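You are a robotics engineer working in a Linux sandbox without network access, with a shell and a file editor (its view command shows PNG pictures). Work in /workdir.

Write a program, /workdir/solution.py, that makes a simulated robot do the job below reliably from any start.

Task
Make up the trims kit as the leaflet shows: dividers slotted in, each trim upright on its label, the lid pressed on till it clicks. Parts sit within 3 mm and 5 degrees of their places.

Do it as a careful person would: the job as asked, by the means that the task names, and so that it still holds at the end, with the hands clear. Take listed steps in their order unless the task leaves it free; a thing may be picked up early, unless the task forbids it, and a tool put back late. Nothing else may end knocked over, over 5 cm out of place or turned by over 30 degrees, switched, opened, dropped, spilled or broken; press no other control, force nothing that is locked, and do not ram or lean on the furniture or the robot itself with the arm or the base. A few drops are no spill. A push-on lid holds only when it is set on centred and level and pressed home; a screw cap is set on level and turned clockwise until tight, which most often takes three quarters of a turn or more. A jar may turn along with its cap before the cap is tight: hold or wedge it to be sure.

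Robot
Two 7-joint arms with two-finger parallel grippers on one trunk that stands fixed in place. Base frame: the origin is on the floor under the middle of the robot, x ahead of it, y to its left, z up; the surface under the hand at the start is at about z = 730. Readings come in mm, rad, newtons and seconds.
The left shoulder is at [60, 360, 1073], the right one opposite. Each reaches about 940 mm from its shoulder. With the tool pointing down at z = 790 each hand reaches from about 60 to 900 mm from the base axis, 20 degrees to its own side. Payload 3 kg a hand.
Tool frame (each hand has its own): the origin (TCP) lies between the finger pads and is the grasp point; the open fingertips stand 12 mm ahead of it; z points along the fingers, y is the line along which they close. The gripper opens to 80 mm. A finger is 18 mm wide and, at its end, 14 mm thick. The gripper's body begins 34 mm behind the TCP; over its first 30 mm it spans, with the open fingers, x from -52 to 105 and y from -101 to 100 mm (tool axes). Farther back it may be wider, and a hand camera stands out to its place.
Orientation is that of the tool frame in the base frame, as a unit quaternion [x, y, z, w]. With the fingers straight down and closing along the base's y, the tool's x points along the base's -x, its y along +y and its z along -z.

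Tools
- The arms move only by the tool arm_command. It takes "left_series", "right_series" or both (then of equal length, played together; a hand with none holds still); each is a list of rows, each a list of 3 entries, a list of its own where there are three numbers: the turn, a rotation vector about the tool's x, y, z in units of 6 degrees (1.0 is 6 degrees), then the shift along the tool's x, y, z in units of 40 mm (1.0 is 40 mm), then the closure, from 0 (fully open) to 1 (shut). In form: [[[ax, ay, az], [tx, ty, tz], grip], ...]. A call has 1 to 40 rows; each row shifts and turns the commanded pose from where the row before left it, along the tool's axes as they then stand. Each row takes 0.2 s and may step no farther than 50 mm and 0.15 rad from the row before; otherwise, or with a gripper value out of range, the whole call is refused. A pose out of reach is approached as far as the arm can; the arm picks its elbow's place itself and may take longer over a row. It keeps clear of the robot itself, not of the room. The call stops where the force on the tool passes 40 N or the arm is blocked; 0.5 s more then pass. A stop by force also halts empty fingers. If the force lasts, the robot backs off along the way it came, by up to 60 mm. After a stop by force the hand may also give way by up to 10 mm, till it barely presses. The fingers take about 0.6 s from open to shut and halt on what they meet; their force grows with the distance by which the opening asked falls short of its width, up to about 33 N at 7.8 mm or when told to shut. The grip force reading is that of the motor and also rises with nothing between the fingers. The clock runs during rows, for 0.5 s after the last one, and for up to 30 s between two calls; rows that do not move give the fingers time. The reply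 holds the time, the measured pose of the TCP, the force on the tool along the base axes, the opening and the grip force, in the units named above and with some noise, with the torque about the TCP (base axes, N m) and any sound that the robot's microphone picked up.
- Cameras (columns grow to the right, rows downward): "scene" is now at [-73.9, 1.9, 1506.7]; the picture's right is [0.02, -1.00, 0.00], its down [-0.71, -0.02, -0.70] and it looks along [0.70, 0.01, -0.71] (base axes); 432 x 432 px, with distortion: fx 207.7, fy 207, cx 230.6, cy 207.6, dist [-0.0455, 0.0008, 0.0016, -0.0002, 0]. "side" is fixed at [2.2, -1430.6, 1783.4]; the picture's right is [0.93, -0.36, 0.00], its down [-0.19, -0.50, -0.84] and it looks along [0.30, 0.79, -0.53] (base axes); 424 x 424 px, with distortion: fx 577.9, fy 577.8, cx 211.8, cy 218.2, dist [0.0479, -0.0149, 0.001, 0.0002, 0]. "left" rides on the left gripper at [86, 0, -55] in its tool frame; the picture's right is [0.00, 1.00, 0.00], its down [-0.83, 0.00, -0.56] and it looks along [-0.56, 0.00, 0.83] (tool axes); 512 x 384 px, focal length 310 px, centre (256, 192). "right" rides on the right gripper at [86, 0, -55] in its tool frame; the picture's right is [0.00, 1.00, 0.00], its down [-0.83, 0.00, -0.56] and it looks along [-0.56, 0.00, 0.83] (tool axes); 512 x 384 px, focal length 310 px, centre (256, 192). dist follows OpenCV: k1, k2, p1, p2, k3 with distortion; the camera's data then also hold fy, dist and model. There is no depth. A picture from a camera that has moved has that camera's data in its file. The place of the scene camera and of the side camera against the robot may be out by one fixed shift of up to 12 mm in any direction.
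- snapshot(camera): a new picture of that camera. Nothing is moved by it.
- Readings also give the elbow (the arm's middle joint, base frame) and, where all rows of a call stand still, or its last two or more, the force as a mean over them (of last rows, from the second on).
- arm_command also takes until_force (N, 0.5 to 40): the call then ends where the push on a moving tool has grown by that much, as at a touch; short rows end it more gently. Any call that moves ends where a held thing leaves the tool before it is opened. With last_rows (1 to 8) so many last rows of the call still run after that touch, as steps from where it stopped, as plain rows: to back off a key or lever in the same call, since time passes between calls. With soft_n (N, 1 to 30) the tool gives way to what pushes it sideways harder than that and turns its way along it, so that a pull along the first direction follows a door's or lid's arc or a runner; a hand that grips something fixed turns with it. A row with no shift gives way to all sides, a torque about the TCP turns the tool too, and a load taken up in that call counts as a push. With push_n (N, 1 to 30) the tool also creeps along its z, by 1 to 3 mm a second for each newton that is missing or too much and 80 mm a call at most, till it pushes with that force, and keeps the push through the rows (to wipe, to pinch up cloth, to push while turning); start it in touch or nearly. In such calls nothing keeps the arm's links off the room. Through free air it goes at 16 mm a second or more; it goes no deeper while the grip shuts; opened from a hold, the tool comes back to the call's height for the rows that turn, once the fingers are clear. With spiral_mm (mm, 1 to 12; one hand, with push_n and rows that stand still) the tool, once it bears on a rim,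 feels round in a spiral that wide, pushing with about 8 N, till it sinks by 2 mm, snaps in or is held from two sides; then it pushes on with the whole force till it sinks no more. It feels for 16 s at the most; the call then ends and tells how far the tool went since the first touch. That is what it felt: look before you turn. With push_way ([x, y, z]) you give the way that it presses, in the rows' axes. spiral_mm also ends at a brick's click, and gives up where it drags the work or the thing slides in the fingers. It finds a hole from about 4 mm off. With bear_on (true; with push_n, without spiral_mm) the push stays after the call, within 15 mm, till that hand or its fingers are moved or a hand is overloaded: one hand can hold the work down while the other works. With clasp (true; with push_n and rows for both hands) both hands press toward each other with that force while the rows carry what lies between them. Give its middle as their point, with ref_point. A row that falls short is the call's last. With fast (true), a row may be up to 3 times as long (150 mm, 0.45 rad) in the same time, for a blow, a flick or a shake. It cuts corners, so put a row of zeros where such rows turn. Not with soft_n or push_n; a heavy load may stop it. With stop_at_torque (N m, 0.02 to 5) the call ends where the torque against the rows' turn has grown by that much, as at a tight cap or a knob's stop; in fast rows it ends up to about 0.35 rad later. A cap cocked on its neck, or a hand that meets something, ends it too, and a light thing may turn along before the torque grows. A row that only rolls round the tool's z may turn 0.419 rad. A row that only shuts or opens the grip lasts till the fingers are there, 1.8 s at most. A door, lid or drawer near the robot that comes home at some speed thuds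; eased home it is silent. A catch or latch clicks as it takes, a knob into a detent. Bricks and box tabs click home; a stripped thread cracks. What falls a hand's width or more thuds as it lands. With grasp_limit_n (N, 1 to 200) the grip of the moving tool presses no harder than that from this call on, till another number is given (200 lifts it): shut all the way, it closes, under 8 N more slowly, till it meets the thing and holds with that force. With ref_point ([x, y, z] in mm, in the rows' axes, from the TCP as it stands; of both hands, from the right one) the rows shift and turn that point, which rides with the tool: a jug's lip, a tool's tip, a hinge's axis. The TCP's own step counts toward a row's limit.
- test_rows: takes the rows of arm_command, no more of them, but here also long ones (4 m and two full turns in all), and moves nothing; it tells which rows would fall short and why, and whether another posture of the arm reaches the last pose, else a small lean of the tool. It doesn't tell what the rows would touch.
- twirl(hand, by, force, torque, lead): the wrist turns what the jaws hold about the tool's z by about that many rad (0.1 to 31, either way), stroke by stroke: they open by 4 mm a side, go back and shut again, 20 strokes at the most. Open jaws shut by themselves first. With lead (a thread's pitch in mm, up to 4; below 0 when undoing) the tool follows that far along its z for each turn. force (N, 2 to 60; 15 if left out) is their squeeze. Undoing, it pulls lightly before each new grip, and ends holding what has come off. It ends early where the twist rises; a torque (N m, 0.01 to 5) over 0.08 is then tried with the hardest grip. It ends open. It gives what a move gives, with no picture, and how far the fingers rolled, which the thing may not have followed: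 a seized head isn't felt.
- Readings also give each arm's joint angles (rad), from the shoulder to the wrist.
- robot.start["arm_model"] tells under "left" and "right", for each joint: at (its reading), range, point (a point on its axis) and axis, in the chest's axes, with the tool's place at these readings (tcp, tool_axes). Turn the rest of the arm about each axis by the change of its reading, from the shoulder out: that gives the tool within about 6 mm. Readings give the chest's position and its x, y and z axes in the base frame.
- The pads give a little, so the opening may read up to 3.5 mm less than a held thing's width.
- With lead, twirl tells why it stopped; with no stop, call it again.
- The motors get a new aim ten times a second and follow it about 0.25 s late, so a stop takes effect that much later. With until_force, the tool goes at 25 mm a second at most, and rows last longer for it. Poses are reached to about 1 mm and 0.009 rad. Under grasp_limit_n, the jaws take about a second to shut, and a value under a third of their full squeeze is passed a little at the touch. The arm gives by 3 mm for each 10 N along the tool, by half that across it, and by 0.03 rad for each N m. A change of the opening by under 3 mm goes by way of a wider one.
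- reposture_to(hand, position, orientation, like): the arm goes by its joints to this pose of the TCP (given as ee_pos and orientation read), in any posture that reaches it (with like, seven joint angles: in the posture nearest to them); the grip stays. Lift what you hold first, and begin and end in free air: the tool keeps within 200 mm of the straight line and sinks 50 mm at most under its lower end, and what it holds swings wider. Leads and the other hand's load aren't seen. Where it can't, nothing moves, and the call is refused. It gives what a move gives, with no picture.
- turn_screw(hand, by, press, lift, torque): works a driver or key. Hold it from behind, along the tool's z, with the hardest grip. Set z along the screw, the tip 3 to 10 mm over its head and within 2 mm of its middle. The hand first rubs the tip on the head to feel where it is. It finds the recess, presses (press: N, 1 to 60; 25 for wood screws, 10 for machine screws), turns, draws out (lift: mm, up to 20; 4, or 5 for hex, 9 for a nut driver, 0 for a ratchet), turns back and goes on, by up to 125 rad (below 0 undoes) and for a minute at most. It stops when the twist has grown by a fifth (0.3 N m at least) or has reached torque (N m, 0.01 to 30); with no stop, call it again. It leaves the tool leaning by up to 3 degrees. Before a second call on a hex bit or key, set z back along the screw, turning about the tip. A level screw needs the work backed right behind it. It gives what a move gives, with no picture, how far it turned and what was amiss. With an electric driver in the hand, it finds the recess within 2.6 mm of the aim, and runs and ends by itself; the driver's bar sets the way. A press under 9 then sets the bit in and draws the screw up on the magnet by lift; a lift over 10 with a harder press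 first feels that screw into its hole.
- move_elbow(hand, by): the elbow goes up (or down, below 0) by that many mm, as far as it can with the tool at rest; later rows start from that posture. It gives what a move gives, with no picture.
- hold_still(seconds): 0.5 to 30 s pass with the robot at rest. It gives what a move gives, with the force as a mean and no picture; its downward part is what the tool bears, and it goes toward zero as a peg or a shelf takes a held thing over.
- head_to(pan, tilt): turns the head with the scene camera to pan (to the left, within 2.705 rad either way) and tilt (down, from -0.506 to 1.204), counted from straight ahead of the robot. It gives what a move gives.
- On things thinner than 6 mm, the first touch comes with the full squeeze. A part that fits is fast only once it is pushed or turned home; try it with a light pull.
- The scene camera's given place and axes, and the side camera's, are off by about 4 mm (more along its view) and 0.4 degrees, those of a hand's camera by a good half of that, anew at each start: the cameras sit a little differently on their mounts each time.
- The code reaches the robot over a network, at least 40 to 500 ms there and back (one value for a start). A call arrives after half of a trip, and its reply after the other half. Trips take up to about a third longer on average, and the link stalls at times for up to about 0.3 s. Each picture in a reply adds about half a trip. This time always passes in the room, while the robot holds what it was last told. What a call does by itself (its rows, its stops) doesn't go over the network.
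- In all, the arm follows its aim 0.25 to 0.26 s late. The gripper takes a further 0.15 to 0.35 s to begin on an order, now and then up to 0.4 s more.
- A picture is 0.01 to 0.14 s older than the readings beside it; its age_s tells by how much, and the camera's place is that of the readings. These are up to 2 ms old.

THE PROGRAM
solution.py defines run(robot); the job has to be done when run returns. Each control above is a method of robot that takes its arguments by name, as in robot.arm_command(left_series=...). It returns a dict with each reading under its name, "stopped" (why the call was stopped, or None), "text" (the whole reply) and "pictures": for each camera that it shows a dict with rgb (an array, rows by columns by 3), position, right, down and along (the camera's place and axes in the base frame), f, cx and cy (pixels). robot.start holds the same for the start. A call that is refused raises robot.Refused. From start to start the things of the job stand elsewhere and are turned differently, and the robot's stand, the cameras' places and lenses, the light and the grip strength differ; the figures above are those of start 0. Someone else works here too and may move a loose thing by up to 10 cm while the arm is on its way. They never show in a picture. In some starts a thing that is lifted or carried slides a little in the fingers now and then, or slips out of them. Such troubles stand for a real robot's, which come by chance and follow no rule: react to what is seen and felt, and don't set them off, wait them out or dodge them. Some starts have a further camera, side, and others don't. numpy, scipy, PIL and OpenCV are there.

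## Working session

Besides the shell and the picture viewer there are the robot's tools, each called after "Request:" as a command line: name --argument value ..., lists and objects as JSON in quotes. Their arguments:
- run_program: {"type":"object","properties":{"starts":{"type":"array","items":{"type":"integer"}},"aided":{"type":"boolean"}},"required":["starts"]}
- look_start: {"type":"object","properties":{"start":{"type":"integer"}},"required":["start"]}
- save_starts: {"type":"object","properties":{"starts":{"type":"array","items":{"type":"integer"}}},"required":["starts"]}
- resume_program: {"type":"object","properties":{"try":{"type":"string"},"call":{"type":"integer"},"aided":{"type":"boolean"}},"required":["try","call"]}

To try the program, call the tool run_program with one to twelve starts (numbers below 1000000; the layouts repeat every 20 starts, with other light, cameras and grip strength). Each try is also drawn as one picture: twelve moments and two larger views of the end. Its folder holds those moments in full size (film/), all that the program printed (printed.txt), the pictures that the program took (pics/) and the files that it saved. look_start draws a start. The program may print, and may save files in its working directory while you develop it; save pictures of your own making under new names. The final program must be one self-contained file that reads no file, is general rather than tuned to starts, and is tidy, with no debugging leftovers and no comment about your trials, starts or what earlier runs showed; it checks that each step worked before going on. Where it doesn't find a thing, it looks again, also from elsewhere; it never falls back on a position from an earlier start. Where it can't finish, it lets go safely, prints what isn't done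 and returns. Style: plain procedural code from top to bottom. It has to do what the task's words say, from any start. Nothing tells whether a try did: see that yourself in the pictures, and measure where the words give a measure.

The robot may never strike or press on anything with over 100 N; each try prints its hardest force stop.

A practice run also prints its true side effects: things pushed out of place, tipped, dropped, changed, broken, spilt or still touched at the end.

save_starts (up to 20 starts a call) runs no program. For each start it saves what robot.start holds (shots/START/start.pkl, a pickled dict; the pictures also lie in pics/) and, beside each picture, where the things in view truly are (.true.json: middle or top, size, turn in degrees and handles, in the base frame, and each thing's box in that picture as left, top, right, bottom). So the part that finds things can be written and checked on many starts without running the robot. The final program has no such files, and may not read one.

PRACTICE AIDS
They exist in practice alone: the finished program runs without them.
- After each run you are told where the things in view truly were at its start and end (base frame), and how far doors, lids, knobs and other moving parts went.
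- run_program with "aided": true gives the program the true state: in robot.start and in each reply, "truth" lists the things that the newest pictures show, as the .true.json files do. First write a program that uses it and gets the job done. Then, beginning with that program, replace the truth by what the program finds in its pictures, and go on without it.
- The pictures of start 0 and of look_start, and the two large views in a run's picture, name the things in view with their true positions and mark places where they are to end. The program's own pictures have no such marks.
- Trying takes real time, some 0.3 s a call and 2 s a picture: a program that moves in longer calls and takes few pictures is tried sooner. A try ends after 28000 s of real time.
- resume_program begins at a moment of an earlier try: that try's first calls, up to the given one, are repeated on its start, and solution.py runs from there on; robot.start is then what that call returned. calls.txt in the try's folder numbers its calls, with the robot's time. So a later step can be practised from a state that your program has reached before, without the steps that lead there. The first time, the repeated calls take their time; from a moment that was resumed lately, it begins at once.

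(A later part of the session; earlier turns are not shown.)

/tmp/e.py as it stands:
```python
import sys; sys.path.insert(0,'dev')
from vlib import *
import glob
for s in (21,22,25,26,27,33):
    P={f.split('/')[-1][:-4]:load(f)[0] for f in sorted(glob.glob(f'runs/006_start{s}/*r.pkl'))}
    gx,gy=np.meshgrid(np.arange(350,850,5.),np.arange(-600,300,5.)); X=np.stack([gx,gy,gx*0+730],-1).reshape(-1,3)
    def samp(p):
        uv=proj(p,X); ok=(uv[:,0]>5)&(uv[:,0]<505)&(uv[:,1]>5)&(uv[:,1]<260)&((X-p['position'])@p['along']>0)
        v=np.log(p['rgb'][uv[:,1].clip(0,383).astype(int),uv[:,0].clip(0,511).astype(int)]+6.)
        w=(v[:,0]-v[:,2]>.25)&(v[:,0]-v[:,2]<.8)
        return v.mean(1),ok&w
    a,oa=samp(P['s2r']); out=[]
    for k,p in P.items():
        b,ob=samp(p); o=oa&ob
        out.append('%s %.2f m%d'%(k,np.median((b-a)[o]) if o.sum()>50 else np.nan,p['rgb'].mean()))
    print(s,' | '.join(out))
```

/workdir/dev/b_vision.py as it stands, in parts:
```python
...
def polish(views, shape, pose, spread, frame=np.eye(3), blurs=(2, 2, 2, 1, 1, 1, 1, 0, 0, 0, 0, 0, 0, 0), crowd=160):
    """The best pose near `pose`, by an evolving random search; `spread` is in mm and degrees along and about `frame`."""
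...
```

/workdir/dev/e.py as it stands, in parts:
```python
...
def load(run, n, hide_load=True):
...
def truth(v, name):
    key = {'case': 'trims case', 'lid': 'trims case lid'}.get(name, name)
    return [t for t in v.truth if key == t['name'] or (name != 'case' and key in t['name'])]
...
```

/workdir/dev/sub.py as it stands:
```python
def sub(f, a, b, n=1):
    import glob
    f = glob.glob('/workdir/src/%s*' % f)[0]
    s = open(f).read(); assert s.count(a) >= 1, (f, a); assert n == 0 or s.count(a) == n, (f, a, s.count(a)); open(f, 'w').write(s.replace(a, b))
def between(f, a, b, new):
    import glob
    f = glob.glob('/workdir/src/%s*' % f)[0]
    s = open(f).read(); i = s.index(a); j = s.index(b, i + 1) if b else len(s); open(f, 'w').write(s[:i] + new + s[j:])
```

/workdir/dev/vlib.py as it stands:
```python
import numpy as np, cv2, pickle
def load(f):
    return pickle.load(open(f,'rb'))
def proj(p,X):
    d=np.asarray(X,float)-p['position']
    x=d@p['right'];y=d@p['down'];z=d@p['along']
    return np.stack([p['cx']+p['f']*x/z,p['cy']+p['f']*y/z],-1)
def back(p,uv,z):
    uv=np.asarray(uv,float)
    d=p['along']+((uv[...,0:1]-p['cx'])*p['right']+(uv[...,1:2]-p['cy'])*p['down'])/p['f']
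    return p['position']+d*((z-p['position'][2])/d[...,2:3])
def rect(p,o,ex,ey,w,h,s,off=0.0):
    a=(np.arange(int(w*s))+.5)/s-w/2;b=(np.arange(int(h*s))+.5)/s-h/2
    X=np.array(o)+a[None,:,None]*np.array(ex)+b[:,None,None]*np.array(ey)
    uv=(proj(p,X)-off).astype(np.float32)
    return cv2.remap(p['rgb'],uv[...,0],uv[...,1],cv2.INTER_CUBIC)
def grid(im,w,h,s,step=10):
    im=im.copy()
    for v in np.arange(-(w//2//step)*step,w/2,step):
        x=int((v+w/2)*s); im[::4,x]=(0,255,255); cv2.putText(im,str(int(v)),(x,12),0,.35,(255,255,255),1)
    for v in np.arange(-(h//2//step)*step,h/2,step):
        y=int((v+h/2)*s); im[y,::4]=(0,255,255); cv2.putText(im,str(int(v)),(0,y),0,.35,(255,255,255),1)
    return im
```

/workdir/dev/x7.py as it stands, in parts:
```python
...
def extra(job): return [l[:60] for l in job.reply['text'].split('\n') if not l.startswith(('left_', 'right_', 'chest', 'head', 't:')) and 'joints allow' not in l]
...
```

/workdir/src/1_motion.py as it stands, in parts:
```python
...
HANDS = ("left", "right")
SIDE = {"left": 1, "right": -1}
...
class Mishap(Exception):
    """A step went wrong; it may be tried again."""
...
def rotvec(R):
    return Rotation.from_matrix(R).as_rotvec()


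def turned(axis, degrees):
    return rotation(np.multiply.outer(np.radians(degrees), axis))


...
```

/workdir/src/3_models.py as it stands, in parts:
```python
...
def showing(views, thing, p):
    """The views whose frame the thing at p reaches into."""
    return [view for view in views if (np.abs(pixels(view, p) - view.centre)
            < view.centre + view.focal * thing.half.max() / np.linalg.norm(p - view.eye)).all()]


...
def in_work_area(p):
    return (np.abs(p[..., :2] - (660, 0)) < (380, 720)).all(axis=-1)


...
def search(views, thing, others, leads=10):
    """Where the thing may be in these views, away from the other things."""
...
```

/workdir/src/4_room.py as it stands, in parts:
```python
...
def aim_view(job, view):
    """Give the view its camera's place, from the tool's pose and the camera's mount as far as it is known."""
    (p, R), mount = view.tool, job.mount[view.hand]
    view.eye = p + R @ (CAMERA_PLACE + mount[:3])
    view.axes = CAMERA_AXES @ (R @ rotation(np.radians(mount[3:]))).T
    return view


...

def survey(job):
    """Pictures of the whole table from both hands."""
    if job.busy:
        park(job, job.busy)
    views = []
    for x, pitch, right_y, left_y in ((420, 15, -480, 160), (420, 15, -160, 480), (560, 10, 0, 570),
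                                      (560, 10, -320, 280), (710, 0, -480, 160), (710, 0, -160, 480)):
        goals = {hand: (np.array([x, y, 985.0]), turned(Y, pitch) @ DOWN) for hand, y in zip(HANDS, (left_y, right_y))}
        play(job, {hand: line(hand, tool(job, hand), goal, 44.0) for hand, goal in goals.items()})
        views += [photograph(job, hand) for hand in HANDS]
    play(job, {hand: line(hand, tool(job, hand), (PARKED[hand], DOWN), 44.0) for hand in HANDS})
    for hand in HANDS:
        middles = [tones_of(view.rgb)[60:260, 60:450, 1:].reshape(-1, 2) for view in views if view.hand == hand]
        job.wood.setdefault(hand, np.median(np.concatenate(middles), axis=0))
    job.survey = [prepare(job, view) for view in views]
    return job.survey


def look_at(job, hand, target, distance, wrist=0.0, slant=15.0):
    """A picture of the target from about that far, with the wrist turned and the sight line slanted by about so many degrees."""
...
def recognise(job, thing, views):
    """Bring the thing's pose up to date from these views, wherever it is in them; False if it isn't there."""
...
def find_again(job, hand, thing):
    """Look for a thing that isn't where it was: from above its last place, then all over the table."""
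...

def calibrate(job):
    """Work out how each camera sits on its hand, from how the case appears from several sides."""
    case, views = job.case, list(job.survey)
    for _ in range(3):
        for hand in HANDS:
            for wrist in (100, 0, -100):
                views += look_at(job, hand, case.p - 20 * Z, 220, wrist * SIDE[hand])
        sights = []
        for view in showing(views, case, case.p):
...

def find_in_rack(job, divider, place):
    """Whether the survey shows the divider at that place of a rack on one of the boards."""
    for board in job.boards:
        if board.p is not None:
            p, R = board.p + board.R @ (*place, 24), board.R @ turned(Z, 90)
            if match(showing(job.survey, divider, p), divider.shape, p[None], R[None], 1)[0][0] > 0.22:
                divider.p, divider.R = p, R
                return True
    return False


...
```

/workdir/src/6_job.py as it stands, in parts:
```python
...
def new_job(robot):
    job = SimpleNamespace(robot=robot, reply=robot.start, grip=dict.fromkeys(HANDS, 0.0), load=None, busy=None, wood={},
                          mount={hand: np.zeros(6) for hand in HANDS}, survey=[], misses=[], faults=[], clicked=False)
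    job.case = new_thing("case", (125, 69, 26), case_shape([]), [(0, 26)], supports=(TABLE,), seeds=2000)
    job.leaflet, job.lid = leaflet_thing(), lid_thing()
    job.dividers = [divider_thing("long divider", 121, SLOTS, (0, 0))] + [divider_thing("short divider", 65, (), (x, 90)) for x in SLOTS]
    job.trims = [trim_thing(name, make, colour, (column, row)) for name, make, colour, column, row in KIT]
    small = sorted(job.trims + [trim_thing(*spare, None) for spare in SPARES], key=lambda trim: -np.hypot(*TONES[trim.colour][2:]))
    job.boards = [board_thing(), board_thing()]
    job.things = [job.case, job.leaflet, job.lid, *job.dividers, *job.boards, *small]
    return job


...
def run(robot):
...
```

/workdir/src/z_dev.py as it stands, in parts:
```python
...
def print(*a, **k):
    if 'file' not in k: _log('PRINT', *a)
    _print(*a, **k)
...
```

```bash
cd /workdir; python3 - <<'E'
import sys; sys.path.insert(0,'dev')
from sub import *
between('4_','def calibrate','def find_in_rack','''def calibrate(job, views, tolerance):
    """Work out how each camera sits on its hand, from how the case appears in these views; False if they do not agree."""
    case, sights = job.case, []
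    for view in showing(views, case, case.p):
        fit = polish([view], case.shape, (case.p, case.R), (4, 4, 4, 0.4, 0.4, 0.8), blurs=(3,) * 4 + (2,) * 4 + (1,) * 4 + (0,) * 12)
        if fit.share > 0.5 and fit.edges > 0.55:
            sights.append((view, view.axes @ (fit.p - view.eye), view.axes @ fit.R, fit.share * 220 / np.linalg.norm(fit.p - view.eye)))

    def misfit(unknowns):
        job.mount = dict(zip(HANDS, unknowns[:12].reshape(2, 6)))
        p, R = case.p + np.r_[unknowns[12:14], 0], turned(Z, unknowns[14]) @ case.R
        errors = [0.2 * unknowns[:12] / np.tile(np.repeat([2.5, 0.25], 3), 2)]
        for view, seen_p, seen_R, weight in sights:
            aim_view(job, view)
            errors += [weight * (view.eye + seen_p @ view.axes - p), weight * np.degrees(rotvec(view.axes.T @ seen_R @ R.T)) * (1, 1, 2)]
        return np.concatenate(errors)

    counts = [sum(view.hand == hand and not any(view is old for old in job.survey) for view, *_ in sights) for hand in HANDS]
    if min(counts) < 1 or sum(counts) < 4:
        return False
    solved = least_squares(misfit, np.zeros(15)).x
    errors = misfit(solved)[12:]
    case.p, case.R = case.p + np.r_[solved[12:14], 0], turned(Z, solved[14]) @ case.R
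    for view in job.survey:
        aim_view(job, view)
    return np.abs(errors).max() < tolerance


def check_cameras(job):
    """Survey the table, take the likeliest find for the case, and calibrate the cameras on it from several sides."""
    for tolerance in (1.0, 1.3, 1.7, 2.2):
        job.mount = {hand: np.zeros(6) for hand in HANDS}
        fit = max(search(survey(job), job.case, []), key=lambda one: one.quality, default=None)
        if fit:
            job.case.p, job.case.R = fit.p, fit.R
            recognise(job, job.leaflet, job.survey)
            views = [view for hand in HANDS for wrist in (100, 0, -100) for view in look_at(job, hand, fit.p - 20 * Z, 220, wrist * SIDE[hand])]
            if calibrate(job, job.survey + views, tolerance):
                return
    raise Mishap("the cameras could not be checked against the case")


''')
sub('4_','''    survey(job)
    if not recognise(job, job.case, job.survey):
        find_again(job, "right", job.case)
    recognise(job, job.leaflet, job.survey)
    calibrate(job)
''','''    check_cameras(job)
''')
sub('6_','''wood={},
                          mount={hand: np.zeros(6) for hand in HANDS}, survey''','''wood={},
                          mount={}, survey''')
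sub('3_','(660, 0)) < (380, 720)','(690, 0)) < (410, 720)')
E
cat > dev/d14.py <<'E'
"""Calibration from the saved views, with the mounts' error blown up to a given size."""
import sys,os; sys.path.insert(0,'/workdir/dev')
from e import *
import e
from multiprocessing import Pool
size=float(sys.argv[2])
def one(run):
    e.aim_view=AIM
    job,_=load(run,1); mount=job.mount
    views=[load(run,k)[1] for k in range(1,19)]
    rng=np.random.default_rng(int(run.split('start')[1])); extra={}
    for h in HANDS:
        d=rng.normal(size=3); extra[h]=mount[h]+np.r_[d*size/np.linalg.norm(d),rng.normal(0,0.35,3)] if size else np.zeros(6)
    e.aim_view=lambda j,v:AIM(SimpleNamespace(mount={h:j.mount[h]+extra[h] for h in HANDS}),v)
    tr=np.array([t for v in views for t in truth(v,'case')][0]['centre'])
    S=SimpleNamespace(n=0,it=None)
    def survey(job): S.n+=1; S.it=iter(views[12:]); job.survey=[e.aim_view(job,v) for v in views[:12]]; return job.survey
    e.survey=survey; e.look_at=lambda *a,**k:[e.aim_view(job,next(S.it))]
    res=[]; e.least_squares=lambda f,x:(res.append(LS(f,x)),res[-1])[1]
    try: check_cameras(job)
    except Mishap as x: return run+' FAIL %s'%(job.case.p-tr)
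    return run+' tries %d sights %d err %.2f'%(S.n,len(res[-1].fun)/6-2,np.abs(res[-1].fun[12:]).max())+' case %s'%(job.case.p-tr)+' dmount %s'%np.round([np.abs((job.mount[h]+extra[h]-mount[h])[:3]).max() for h in HANDS],1)+' leaflet %s'%(job.leaflet.p is not None)
AIM,LS=e.aim_view,e.least_squares
print('\n'.join(Pool(2).map(one,[os.path.basename(d) for d in sorted(glob.glob('/workdir/runs/0*')) if os.path.basename(d)>=sys.argv[1]])))
E
time python3 dev/d14.py 038 11
```

```text
038_start81 tries 1 sights 7 err 0.40 case [-0.   0.1  0. ] dmount [0.5 0.7] leaflet True
038_start84 tries 1 sights 9 err 0.35 case [-0.2 -0.4  0. ] dmount [0.2 0.1] leaflet True
038_start87 tries 1 sights 9 err 0.38 case [ 0. -0.  0.] dmount [0.4 0.3] leaflet True
038_start90 tries 1 sights 9 err 0.41 case [-0.1  0.3  0. ] dmount [0.2 0.4] leaflet True
038_start93 tries 2 sights 8 err 0.98 case [ 0.  -0.4  0. ] dmount [0.3 0.7] leaflet True
038_start99 tries 1 sights 9 err 0.64 case [-0.2 -0.1  0. ] dmount [0.5 0.3] leaflet True
039_start101 tries 1 sights 7 err 0.33 case [-0.2  0.2  0. ] dmount [0.2 0.4] leaflet True
039_start102 tries 1 sights 10 err 0.47 case [-0.4 -0.   0. ] dmount [0.2 0.4] leaflet True
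039_start105 tries 1 sights 9 err 0.54 case [-0.7  0.3  0. ] dmount [0.3 0.3] leaflet True
039_start107 tries 1 sights 9 err 0.40 case [-0.1  0.   0. ] dmount [0.6 0.4] leaflet True
039_start113 tries 1 sights 7 err 0.52 case [ 0.  -0.2  0. ] dmount [0.2 0.7] leaflet True
039_start119 tries 1 sights 9 err 0.56 case [-0.3 -0.2  0. ] dmount [0.4 0.2] leaflet True
040_start108 tries 1 sights 9 err 0.46 case [-0.2 -0.2  0. ] dmount [0.4 0.3] leaflet True
040_start110 tries 1 sights 9 err 0.34 case [-0.2  0.1  0. ] dmount [0.4 0.2] leaflet True
040_start121 tries 1 sights 8 err 0.29 case [-0.2  0.3  0. ] dmount [0.6 0.2] leaflet True
041_start120 tries 1 sights 8 err 0.43 case [-0.4 -0.5  0. ] dmount [0.7 0.4] leaflet True
041_start122 tries 1 sights 10 err 0.47 case [-0.4 -0.1  0. ] dmount [0.4 0.2] leaflet True
041_start123 tries 1 sights 8 err 0.64 case [-0.1 -0.3  0. ] dmount [0.3 0.2] leaflet True
041_start124 tries 1 sights 9 err 0.79 case [-0.  -0.4  0. ] dmount [0.6 0.4] leaflet True
041_start125 tries 1 sights 9 err 0.65 case [-0.3  0.1  0. ] dmount [0.5 0.4] leaflet True
041_start126 tries 1 sights 7 err 0.39 case [ 0.3 -0.2  0. ] dmount [0.4 0.6] leaflet True
041_start128 FAIL [-8.2  3.9  0. ]
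041_start129 tries 1 sights 9 err 0.42 case [-0.2  0.3  0. ] dmount [0.4 0.3] leaflet True
real	1m49.337s
user	3m33.234s
sys	0m0.882s
```

```bash
cd /workdir && ls && cat build.sh && wc -l src/* && cat src/z_dev.py
```

```text
__pycache__
backup
build.sh
dev
mont.py
pics
runs
shots
solution.py
src
start0
tools_list.py
v
#!/bin/sh
cd /workdir
if [ "$1" = final ]; then cat src/[1-9]_*.py > solution.py
elif [ -n "$1" ]; then cat src/[1-9]_*.py src/z_dev.py dev/harness.py "$1" > solution.py
else cat src/[1-9]_*.py src/z_dev.py > solution.py; fi
python3 -m py_compile solution.py && wc -l solution.py
   167 src/1_motion.py
   170 src/2_vision.py
   385 src/3_models.py
   360 src/4_room.py
   211 src/5_handling.py
   550 src/6_job.py
    96 src/z_dev.py
  1939 total


# ================= development hooks
import pickle, time, os
np.set_printoptions(suppress=True, precision=1, linewidth=200)
_LIMIT = 1500; _T0 = time.time()
_D = SimpleNamespace(n=0, job=None, truth={}, depth=0, f=open('log.txt', 'w', buffering=1))
def _log(*a): print('%5.0f' % (_D.job.reply['t'] if _D.job else 0), ' ' * _D.depth, *a, file=_D.f)
def _true(name, p, R=None):
    key = {'case': 'trims case', 'lid': 'trims case lid', 'board': 'trims kit parts board'}.get(name, name)
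    c = [t for t in _D.truth.get('now', []) if (key == t['name'] or (name != 'case' and key in t['name']))]
    if not c or p is None: return ''
    t = min(c, key=lambda t: np.linalg.norm(p - t['centre']))
    if R is not None: return 'TRUE %s tilt %s' % (R.T @ (t['centre'] - p), t['tilt'])
    return 'ERR %s tilt %s yaw %s' % (p - t['centre'], t['tilt'], t['yaw'])
def _wrap(name, after=None, before=None):
    fn = globals()[name]
    def w(*a, **k):
        if before: before(*a, **k)
        _D.depth += bool(before)
        try: r = fn(*a, **k)
        finally: _D.depth -= bool(before)
        if after: after(r, *a, **k)
        return r
    globals()[name] = w
def _yaw(R): return np.degrees(np.arctan2(R[1, 0], R[0, 0]))
def _newjob(job, robot):
    _D.job = job
    class Spy:
        start = robot.start; Refused = robot.Refused
        def __getattr__(self, n):
            def call(**k):
                r = getattr(robot, n)(**k)
                if r.get('t', 0) > _LIMIT: raise RuntimeError('dev time limit')
                if n == 'snapshot': _D.truth['now'] = r.get('truth') or []; _D.truth.setdefault('all', []).extend(_D.truth['now'])
                if n == 'reposture_to': _log('REPOSTURE', k['hand'], r[k['hand'] + '_joint angles'], r['stopped'])
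                if n == 'test_rows' and 'fall short' in r['text']: _log('TEST', r['text'][:200])
                if n == 'arm_command':
                    x = [l for l in r['text'].split('\n') if not l.startswith(('left_', 'right_', 'chest', 'head', 't:')) and 'joints allow' not in l and 'stops so far' not in l and 'by as much as was asked' not in l]
                    if x: _log('REPLY', x)
                    if r['stopped']: h = 'left' if 'left_series' in k else 'right'; _log('stop', h, r[h + '_ee_pos'], r[h + '_force'], 'gap', r[h + '_finger_gap'])
                return r
            return call
    job.robot = Spy()
_wrap('new_job', _newjob)
def _photo(v, job, hand):
    _D.n += 1; v.n = _D.n
    L = job.load
    pickle.dump(dict(jpg=cv2.imencode('.png', v.rgb)[1], hand=hand, focal=v.focal, tool=v.tool, gap=v.gap, truth=_D.truth['now'], mount=job.mount, wood=dict(job.wood),
        load=L and (L.hand, L.thing.name, L.p, L.R), things=[(t.name, t.p, t.R, t.home) for t in job.things]), open('v%03d.pkl' % _D.n, 'wb'))
_wrap('photograph', _photo)
_F = {}
def _conv(r, job, views, thing, fit, *a): _F.setdefault(id(thing), []).append((-fit.quality, 'e%.2f t%.2f s%.2f%s' % (fit.edges, fit.tones, fit.share, '' if r else ' x')))
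_wrap('convincing', _conv)
def _rec(r, job, thing, views):
    if len(views) > 1: _D.truth['now'] = _D.truth['all'][:400]
    _log('see', thing.name, [v.n for v in views][:2], r, thing.p, '' if thing.p is None else 'tilt %.0f yaw %.1f' % (tilt_of(thing.R), _yaw(thing.R)), [x[1] for x in sorted(_F.pop(id(thing), []))[:2]], _true(thing.name, thing.p))
_wrap('recognise', _rec)
_wrap('calibrate', lambda r, job: _log('mount', {h: np.round(m, 2).tolist() for h, m in job.mount.items()}, job.case.p))
_wrap('best_plan', lambda r, job, o, *a, **k: _log('plan', len(o), r and (r.hand, r.p, 'lean %.0f gap %.0f cost %.0f' % (tilt_of(-r.R), r.gap, r.cost), 'direct' * r.direct, 'endwise' * r.endwise, 'onward' * r.to_hand_over)))
def _pitch(R): return np.degrees(np.arctan2(-R[0, 2], -R[2, 2]))
_wrap('grasp', lambda r, job, t, g: _log('held', t.name, 'ENDWISE' * g.endwise, gap_of(job, g.hand), job.load.p, 'pitch %.1f' % _pitch(job.load.R)))
_P = []
_wrap('polish', lambda r, *a, **k: (_P.append(r), _P.__delitem__(slice(0, -3))))
def _feel0(job, v): _D.was = job.load.p, job.load.R
def _feel(r, job, v):
    L = job.load; p, R = v.tool; tr = _true(L.thing.name, p + R @ _D.was[0], R)
    if not L.thing.shape.turned: return _log('inhand', v.n, tr)
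    f = max(_P, key=lambda one: one.merit + 0.08 * (one is _P[0]))
    _log('inhand', v.n, _D.was[0], 'pitch %.1f' % _pitch(_D.was[1]), 'SEEN', R.T @ (f.p - p) - _D.was[0], '%.1f m%.2f' % (_pitch(R.T @ f.R) - _pitch(_D.was[1]), f.merit), 'TAKEN' * (L.p is not _D.was[0]), 'gap', v.gap, tr)
_wrap('feel_load', _feel, _feel0)
_wrap('travel', lambda r, job, hand, p, R: (elbow_swing(job, hand) > 1.0 or np.linalg.norm(tool(job, hand)[0] - p) > 4) and _log('JOINTS', hand, job.reply[hand + '_joint angles'], 'short', tool(job, hand)[0] - p))
_wrap('let_go', None, lambda job, gap: _log('let go', tool(job, job.load.hand)[0], 'gap %.1f -> %.1f' % (gap_of(job, job.load.hand), gap), job.reply[job.load.hand + '_force']))
_wrap('off_label', lambda r, job, t, views, *a: _log('off', t.name, [v.n for v in views], r, _true(t.name, cell_of(job, t, CASE_FLOOR + t.half[2]) + (0 if r is None else r))))
_wrap('fingertips_onto', lambda r, job, hand, top, *f: _log('fingertips', top, '%.1f' % r))
for _n in ('retrieve', 'hand_over', 'slot_divider', 'place_trim', 'press_lid_on', 'find_again', 'set_down', 'put_back', 'check_trims', 'slide_case', 'feel_for_seat', 'drag_clear'):
    _wrap(_n, None, (lambda n: lambda job, *a: _log(n.upper(), *[getattr(x, 'name', '') for x in a], 'cpu %.0f wall %.0f' % (time.process_time(), time.time() - _T0)))(_n))
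_wrap('search_dropped', lambda f, views, d, *a: _log('dropped', [v.n for v in views][:3], a[1], f and (f.p, 'e%.2f t%.2f s%.2f tilt %.0f' % (f.edges, f.tones, f.share, tilt_of(f.R)), _true(d.name, f.p))))
_wrap('dropped_in', lambda f, job, views, d, *a: _log('dropped_in', f and (f.p, 'e%.2f t%.2f s%.2f tilt %.0f' % (f.edges, f.tones, f.share, tilt_of(f.R)), _true(d.name, f.p))))
_print = print
def print(*a, **k):
    if 'file' not in k: _log('PRINT', *a)
    _print(*a, **k)
def _result(r, job):
    T = job.robot.snapshot(camera='scene').get('truth') or []
    c = [t for t in T if t['name'] == 'trims case']
    if not c: return _log('RESULT no truth')
    cp = np.array(c[0]['centre']); out = []
    yaw = _yaw(job.case.R); yaw += np.clip((c[0]['yaw'] - yaw + 90) % 180 - 90 - np.clip((c[0]['yaw'] - yaw + 90) % 180 - 90, -0.5, 0.5), -90, 90)
    Rc = turned(Z, yaw)
    want = [(d.name, (d.slot[0], 0, 0)) for d in job.dividers] + [(t.name, (CELL_X[t.cell[0]], CELL_Y * t.cell[1], t.half[2] - 20)) for t in job.trims] + [('case lid', (0, 0, 33))]
    for name, w in want:
        e = min(((np.linalg.norm((t['centre'] - cp) @ Rc - w), t['tilt']) for t in T if name in t['name']), default=(99, 99))
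        out.append((round(float(e[0]), 1), e[1], name))
    _log('RESULT', 'OK' if all(e < 3 and t < 5 for e, t, _ in out) else 'BAD', sorted(out)[::-1][:3], 'tilt', max(o[1] for o in out))
_wrap('withdraw', _result)
```

```bash
cd /workdir && cat src/4_room.py
```

```text
# ---------------------------------------------------------------- keeping clear of things

def block(x0, x1, y0, y1, z0, z1, pitch=1000.0):
    """Points on the surface of a box; just its corners unless a pitch is given."""
    spans = ((x0, x1), (y0, y1), (z0, z1))
    grid = np.stack(np.meshgrid(*(np.linspace(a, b, 2 + int(abs(b - a) / pitch)) for a, b in spans)), axis=-1).reshape(-1, 3)
    return grid[(grid[:, :, None] == np.array(spans)).any(axis=(1, 2))]


def finger_blocks(gap, margin=0.0, pitch=1000.0):
    parts = ((9, 14.3, -5, TIP), (10, 21, -16, -5), (12, 26, -34, -16))
    return [block(-half - margin, half + margin, side * (gap / 2 - margin / 2), side * (gap / 2 + thick + margin),
                  back, front + margin, pitch) for half, thick, back, front in parts for side in (1, -1)]


BODY = np.concatenate([block(-22, 22, -101, 101, -50, -34, 14), block(-32, 32, -103, 103, -100, -50, 22),
                       block(-52, -28, -17, 17, -80, -44, 13), block(70, 107, -22, 22, -85, -46, 13),
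                       block(30, 70, -20, 20, -85, -56, 20), block(-48, 48, -48, 48, -250, -100, 45),
                       [mark[0] for mark in outline(-22, 22, -101, 101, -34, pitch=4)]])


def hand_points(gap, load=None):
    """Points on the hand and on what it holds, in the tool frame."""
    parts = [BODY, *finger_blocks(gap, pitch=8.0)]
    if load:
        (a, b, c) = load.thing.half
        parts.append(load.p + block(-a, a, -b, b, -c, c, max(a, b) / 5 + 6) @ load.R.T)
    return np.concatenate(parts)


def standing_about(job, *but):
    """The things outside the case whose place is known, other than these and the one in the hand."""
    left_out = (*but, job.load and job.load.thing)
    return [thing for thing in job.things
            if thing.p is not None and not thing.lost and not thing.home and all(thing is not one for one in left_out)]


def in_parts(job):
    """The things about, with the hollow case, the lid and the racks' posts as their parts."""
    boxes = [(job.case, (0, 0, -23), (125, 69, 3)), (job.lid, (0, 0, -8), (127.5, 71.5, 6)), (job.lid, (0, 0, 0), (30, 8, 14))]
    boxes += [(job.case, *wall) for side in (1, -1) for wall in (((0, 67 * side, 0), (125, 2.5, 26)), ((123 * side, 0, 0), (2.5, 69, 26)))]
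    boxes += [(job.case, (one.slot[0], 0, 0), (2.5, 65, 20) if one.slot[1] else (121, 2.5, 20)) for one in job.dividers if one.home]
    boxes += [(board, (x, y + side * span, 10), (8.5, 6, 6))
              for board in job.boards for (x, y), span in zip(RACK, (90, 40, 40, 40)) for side in (1, -1)]
    return standing_about(job, job.case, job.lid) + [
        SimpleNamespace(name="part", p=thing.p + thing.R @ middle, R=thing.R, half=np.array(half), shape=thing.shape)
        for thing, middle, half in boxes if thing.p is not None]


def clearance(things, points, places, turns):
    """For each tool pose, how far the points stay from the table and the things."""
    world = (places[:, None] + points @ turns.transpose(0, 2, 1)).astype(np.float32)
    room = world[..., 2].min(axis=1) - TABLE
    for thing in things:
        near = np.flatnonzero(distance_to(thing, places) < 260)
        low = world[near, :, 2].min(axis=0, initial=np.inf) < thing.p[2] + np.abs(thing.R[2]) @ thing.half + 45
        if low.any():
            room[near] = np.minimum(room[near], distance_to(thing, world[near][:, low]).min(axis=1))
    return room


def free_shift(points, others, margin, wanted):
    """The shortest wanted shift along the table that takes the points no closer to the others than the margin, or than they are."""
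    gaps = sorted(((distance_to(other, points).min(), other) for other in others), key=lambda gap: gap[0])
    for offset in sorted((np.array([x, y, 0.0]) for x in range(-200, 101, 10) for y in range(-200, 201, 10)), key=np.linalg.norm):
        swept = points + np.linspace(1, 0, 15, endpoint=False)[:, None, None] * offset
        if all(distance_to(other, swept).min() > min(margin, gap - 0.5) for gap, other in gaps if gap < 300) and wanted(offset):
            return offset
    return None


def take_turn(job, hand):
    """One hand works at a time; the other one gets out of its way."""
    if job.busy not in (None, hand):
        park(job, job.busy)
    job.busy = hand


def travel(job, hand, p, R):
    """Go up, across above everything and down to the pose."""
    take_turn(job, hand)
    start = tool(job, hand)
    load = job.load if job.load and job.load.hand == hand else None
    points = hand_points(gap_of(job, hand), load)
    for height in range(835, 1000, 25):
        over_start, over_goal = (np.r_[place[:2], max(height, place[2])] for place in (start[0], p))
        across = line(hand, (over_start, start[1]), (over_goal, R), 32.0 if load else 44.0)
        places, turns = (np.array(column) for column in zip(*across))
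        lowest = (places[:, 2:] + turns[:, 2] @ points.T).min()
        if lowest > RIM + 12 and clearance(standing_about(job), points, places, turns).min() > 12:
            break
    up = line(hand, start, (over_start, start[1]), 25.0) if over_start[2] > start[0][2] else []
    down = line(hand, (over_goal, R), (p, R), 25.0) if over_goal[2] > p[2] else []
    play(job, {hand: up + across + down})


def elbow_swing(job, hand):
    return abs(job.reply[hand + "_joint angles"][2])


def park(job, hand):
    """Take the hand aside and, if its elbow has wandered round, give the arm its easy posture again."""
    travel(job, hand, PARKED[hand], DOWN)
    if elbow_swing(job, hand) > 0.7 and np.linalg.norm(tool(job, hand)[0] - PARKED[hand]) < 50:
        with suppress(job.robot.Refused):
            job.reply = job.robot.reposture_to(hand=hand, position=PARKED[hand].tolist(), orientation=[0, 1, 0, 0], like=PARKED_JOINTS)
    job.busy = None


# ---------------------------------------------------------------- looking

def aim_view(job, view):
    """Give the view its camera's place, from the tool's pose and the camera's mount as far as it is known."""
    (p, R), mount = view.tool, job.mount[view.hand]
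    view.eye = p + R @ (CAMERA_PLACE + mount[:3])
    view.axes = CAMERA_AXES @ (R @ rotation(np.radians(mount[3:]))).T
    return view


def photograph(job, hand):
    picture = job.robot.snapshot(camera=hand)["pictures"][hand]
    rgb = np.asarray(picture["rgb"])
    return aim_view(job, SimpleNamespace(hand=hand, rgb=rgb, focal=picture["f"], centre=(np.array(rgb.shape[1::-1]) - 1) / 2,
                                         tool=tool(job, hand), gap=gap_of(job, hand)))


def prepare(job, view, target=None):
    """Make the picture ready for matching, without the fingers, their load and trims that may hide the target."""
    blockers = finger_blocks(view.gap, 2.5)
    if job.load and job.load.hand == view.hand and target is not job.load.thing:
        blockers += [job.load.p + corners @ job.load.R.T for corners in job.load.thing.opaque]
    blockers = [view.tool[0] + corners @ view.tool[1].T for corners in blockers]
    if target and not (job.load and target is job.load.thing):
        blockers += [hull_of(other) for other in standing_about(job, target) if other.shape.turned
                     and 30 < (other.p - view.eye) @ view.axes[2] < (target.p - view.eye) @ view.axes[2]]
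    return hide(develop(view, job.wood[view.hand]), blockers)


def look(job, hand, target=None):
    return prepare(job, photograph(job, hand), target)


def survey(job):
    """Pictures of the whole table from both hands."""
    if job.busy:
        park(job, job.busy)
    views = []
    for x, pitch, right_y, left_y in ((420, 15, -480, 160), (420, 15, -160, 480), (560, 10, 0, 570),
                                      (560, 10, -320, 280), (710, 0, -480, 160), (710, 0, -160, 480)):
        goals = {hand: (np.array([x, y, 985.0]), turned(Y, pitch) @ DOWN) for hand, y in zip(HANDS, (left_y, right_y))}
        play(job, {hand: line(hand, tool(job, hand), goal, 44.0) for hand, goal in goals.items()})
        views += [photograph(job, hand) for hand in HANDS]
    play(job, {hand: line(hand, tool(job, hand), (PARKED[hand], DOWN), 44.0) for hand in HANDS})
    for hand in HANDS:
        middles = [tones_of(view.rgb)[60:260, 60:450, 1:].reshape(-1, 2) for view in views if view.hand == hand]
        job.wood.setdefault(hand, np.median(np.concatenate(middles), axis=0))
    job.survey = [prepare(job, view) for view in views]
    return job.survey


def look_at(job, hand, target, distance, wrist=0.0, slant=15.0):
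    """A picture of the target from about that far, with the wrist turned and the sight line slanted by about so many degrees."""
    leans = np.radians([(a, b) for a in range(-36, 37, 9) for b in range(-36, 37, 9) if np.hypot(a, b) < 42])
    options = [(attitude(easy_yaw(hand, target) + np.radians(wrist * share), lean), distance + more,
                (1 - share) * 90 + np.degrees(np.linalg.norm(lean)) * 0.6 + more / 4)
               for lean in leans for share in (1, 0.6, 0) for more in (0, 50, 110)]
    turns, distances, cost = (np.array(column) for column in zip(*options))
    sight = turns @ CAMERA_AXES[2]
    places = target - sight * distances[:, None] - turns @ CAMERA_PLACE
    cost += np.abs(np.degrees(np.arccos(-sight[:, 2])) - slant)
    usable = np.flatnonzero(within_reach(hand, places, turns, 10) & (places[:, 2] > RIM + 55) & (places[:, 2] < 1030))
    points = hand_points(gap_of(job, hand), job.load if job.load and job.load.hand == hand else None)
    for i in usable[np.argsort(cost[usable])][:40]:
        if clearance(standing_about(job), points, places[i:i + 1], turns[i:i + 1])[0] > 30 and arm_can(job, hand, [(places[i], turns[i])]):
            travel(job, hand, places[i], turns[i])
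            return [look(job, hand)]
    return []


def convincing(job, views, thing, fit, doubt=0.0):
    """Whether the fit is good, and no trim of the same make has tones that suit it better; `doubt` is what its tones may fall short."""
    rivals = [match(views, other.shape, fit.p[None], fit.R[None], 0)[1][0] - doubt for other in job.things
              if other is not thing and other.shape.turned and np.array_equal(other.half, thing.half)]
    return (fit.edges > 0.36 and fit.tones > max([0.22 - doubt * fit.edges] + rivals) and fit.share > 0.12
            and (not thing.shape.turned or outline_share(views, thing, fit) > 0.75))


def off_board(job, p):
    """How far p lies beyond the nearest board's edge, below zero over the board, and the way out across that edge."""
    steps = []
    for board in (board for board in job.boards if board.p is not None):
        local = ((p - board.p) @ board.R)[:2]
        beyond = np.abs(local) - board.half[:2]
        steps.append((beyond.max(), board.R[:, beyond.argmax()] * np.sign(local[beyond.argmax()])))
    return min(steps, key=lambda step: step[0], default=(np.inf, X))


def borne_out(job, thing, fit):
    """False if the fit has the lid cut into the case, or a trim tilted or at the wrong height where it has only one level to rest on."""
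    if thing is job.lid:
        return distance_to(job.case, fit.p + block(-125, 125, -69, 69, -3, -3, 20) @ fit.R.T).min() > -4
    if not thing.shape.turned or any(board.p is None for board in job.boards):
        return True
    beyond = off_board(job, fit.p)[0]
    level = BOARD if beyond < 0 else TABLE
    return abs(beyond) < 25 or any(abs(tilt_of(fit.R) - tilt) < 4 and abs(fit.p[2] - level - height) < 2 for tilt, height in thing.rests)


def groove_at_top(views, tin, p, R):
    """By how much more the views show the tin's groove near its top than near its foot."""
    return np.subtract(*match(showing(views, tin, p), tin.groove, np.array([p, p]), R @ turned(X, (0, 180)), 0)[0])


def ends_swapped(job, trim, views, p, R):
    """Whether a fit has taken the trim's foot for its top. A lying tin shows that by its groove, a standing one does not.

    Of two like ends the top is the same as before, else the one away from a board that the trim toppled off, else the nearer one."""
    tilt_before = 0 if trim.R is None else tilt_of(trim.R)
    if trim.groove:
        return groove_at_top(views, trim, p, R) < 0 if tilt_of(R) > 60 else tilt_before > 135
    beyond, outward = off_board(job, p)
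    top = trim.R[:, 2] if tilt_before > 60 else outward if 0 < beyond < 60 else -p
    return trim.two_ended and tilt_of(R) > 60 and R[:2, 2] @ top[:2] < 0


def recognise(job, thing, views):
    """Bring the thing's pose up to date from these views, wherever it is in them; False if it isn't there."""
    def best():
        return max(fits, key=lambda fit: fit.quality * (1 if borne_out(job, thing, fit) else 0.7))

    near = showing(views, thing, thing.p) if thing.p is not None and not thing.lost else []
    fits = [fit for fit in refit(near, thing, (thing.p, thing.R)) if convincing(job, near, thing, fit, 0.1)] if near else []
    if not fits or np.linalg.norm(best().p - thing.p) > (6 if thing.shape.turned else 2.5):
        may_lie_on = job.case if thing is job.lid and thing.lost else None
        others = [other for other in standing_about(job, thing, may_lie_on) if (other.name == "board") == (thing.name == "board")]
        fits += [fit for fit in search(views, thing, others) if convincing(job, showing(views, thing, fit.p), thing, fit)]
    if not fits:
        return False
    # One view leaves the lid's height and tilt unsure, so earlier ones count too while it has not moved.
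    if thing is job.lid and near and np.linalg.norm(best().p - thing.p) < 6 and abs(best().R[:, 0] @ thing.R[:, 1]) < 0.035:
        views = showing(thing.views + views, thing, thing.p)
        fits = refit(views, thing, (thing.p, thing.R))
    p, R = best().p, best().R
    if thing.shape.turned and ends_swapped(job, thing, views, p, R):
        R = R @ turned(X, 180)
    thing.p, thing.R, thing.lost, thing.views = p, R, False, views
    return True


def find_again(job, hand, thing):
    """Look for a thing that isn't where it was: from above its last place, then all over the table."""
    thing.lost = True
    for wrist in (0, 100, -100) if thing.p is not None else ():
        if recognise(job, thing, look_at(job, hand, thing.p, 310, wrist, 33)):
            return
    if not recognise(job, thing, survey(job)):
        raise Mishap(f"the {thing.name} is nowhere to be seen")


def in_case(job, x, y, z):
    return np.r_[(job.case.p + job.case.R @ (x, y, 0))[:2], z]


def seat_of(job, divider):
    return in_case(job, divider.slot[0], 0, CASE_FLOOR + 20), job.case.R @ turned(Z, divider.slot[1])


def dropped_in(job, views, divider, others):
    """The fit of a dropped divider that lies in the open or, half hidden, has fallen some way into its slot; else None."""
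    for reach in (120, 200):
        fit = search_dropped(views, divider, others, reach)
        if fit and fit.edges > 0.62 and fit.tones > 0.3 and fit.share > 0.7:
            return fit
    p, R = seat_of(job, divider)
    fits = [polish(views, divider.shape, (p, R), (1, 1, 1, 0, 0, 1)), polish(views, divider.sides, (p + 20 * Z, R), (3, 2, 2, 3, 2, 2), R)]
    return max((fit for fit in fits if fit.quality > 0.14), key=lambda fit: fit.quality, default=None)


def find_dropped(job, divider):
    """Find a dropped divider in views from three sides: round its last place, the case and the likeliest find on the whole table."""
    others = [one for one in job.dividers if one.p is not None and not one.lost]
    for place in [divider.p] * (divider.p is not None) + [job.case.p, None]:
        divider.p = job.case.p if place is None else place
        if place is None:
            divider.p = getattr(search_dropped(survey(job), divider, others, 900), "p", divider.p)
        views = [view for wrist in (0, 100, -100) for view in look_at(job, nearest_hand(divider), divider.p, 300, wrist, 30)]
        recognise(job, job.case, views)
        fit = dropped_in(job, views, divider, others)
        if fit:
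            divider.p, divider.R = fit.p, fit.R
            return
    raise Mishap(f"the {divider.name} is nowhere to be seen")


def calibrate(job, views, tolerance):
    """Work out how each camera sits on its hand, from how the case appears in these views; False if they do not agree."""
    case, sights = job.case, []
    for view in showing(views, case, case.p):
        fit = polish([view], case.shape, (case.p, case.R), (4, 4, 4, 0.4, 0.4, 0.8), blurs=(3,) * 4 + (2,) * 4 + (1,) * 4 + (0,) * 12)
        if fit.share > 0.5 and fit.edges > 0.55:
            sights.append((view, view.axes @ (fit.p - view.eye), view.axes @ fit.R, fit.share * 220 / np.linalg.norm(fit.p - view.eye)))

    def misfit(unknowns):
        job.mount = dict(zip(HANDS, unknowns[:12].reshape(2, 6)))
        p, R = case.p + np.r_[unknowns[12:14], 0], turned(Z, unknowns[14]) @ case.R
        errors = [0.2 * unknowns[:12] / np.tile(np.repeat([2.5, 0.25], 3), 2)]
        for view, seen_p, seen_R, weight in sights:
            aim_view(job, view)
            errors += [weight * (view.eye + seen_p @ view.axes - p), weight * np.degrees(rotvec(view.axes.T @ seen_R @ R.T)) * (1, 1, 2)]
        return np.concatenate(errors)

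    counts = [sum(view.hand == hand and not any(view is old for old in job.survey) for view, *_ in sights) for hand in HANDS]
    if min(counts) < 1 or sum(counts) < 4:
        return False
    solved = least_squares(misfit, np.zeros(15)).x
    errors = misfit(solved)[12:]
    case.p, case.R = case.p + np.r_[solved[12:14], 0], turned(Z, solved[14]) @ case.R
    for view in job.survey:
        aim_view(job, view)
    return np.abs(errors).max() < tolerance


def check_cameras(job):
    """Survey the table, take the likeliest find for the case, and calibrate the cameras on it from several sides."""
    for tolerance in (1.0, 1.3, 1.7, 2.2):
        job.mount = {hand: np.zeros(6) for hand in HANDS}
        fit = max(search(survey(job), job.case, []), key=lambda one: one.quality, default=None)
        if fit:
            job.case.p, job.case.R = fit.p, fit.R
            recognise(job, job.leaflet, job.survey)
            views = [view for hand in HANDS for wrist in (100, 0, -100) for view in look_at(job, hand, fit.p - 20 * Z, 220, wrist * SIDE[hand])]
            if calibrate(job, job.survey + views, tolerance):
                return
    raise Mishap("the cameras could not be checked against the case")


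def find_in_rack(job, divider, place):
    """Whether the survey shows the divider at that place of a rack on one of the boards."""
    for board in job.boards:
        if board.p is not None:
            p, R = board.p + board.R @ (*place, 24), board.R @ turned(Z, 90)
            if match(showing(job.survey, divider, p), divider.shape, p[None], R[None], 1)[0][0] > 0.22:
                divider.p, divider.R = p, R
                return True
    return False


def take_stock(job):
    """Find the case, check the cameras on it, and then find everything else, the plainest things first."""
    check_cameras(job)
    for thing in (job.leaflet, job.lid, *job.boards):
        recognise(job, thing, job.survey)
    for divider, place in zip(job.dividers, RACK):
        if not find_in_rack(job, divider, place):
            recognise(job, divider, job.survey)
    for thing in job.things:
        if thing.shape.turned:
            recognise(job, thing, job.survey)
```

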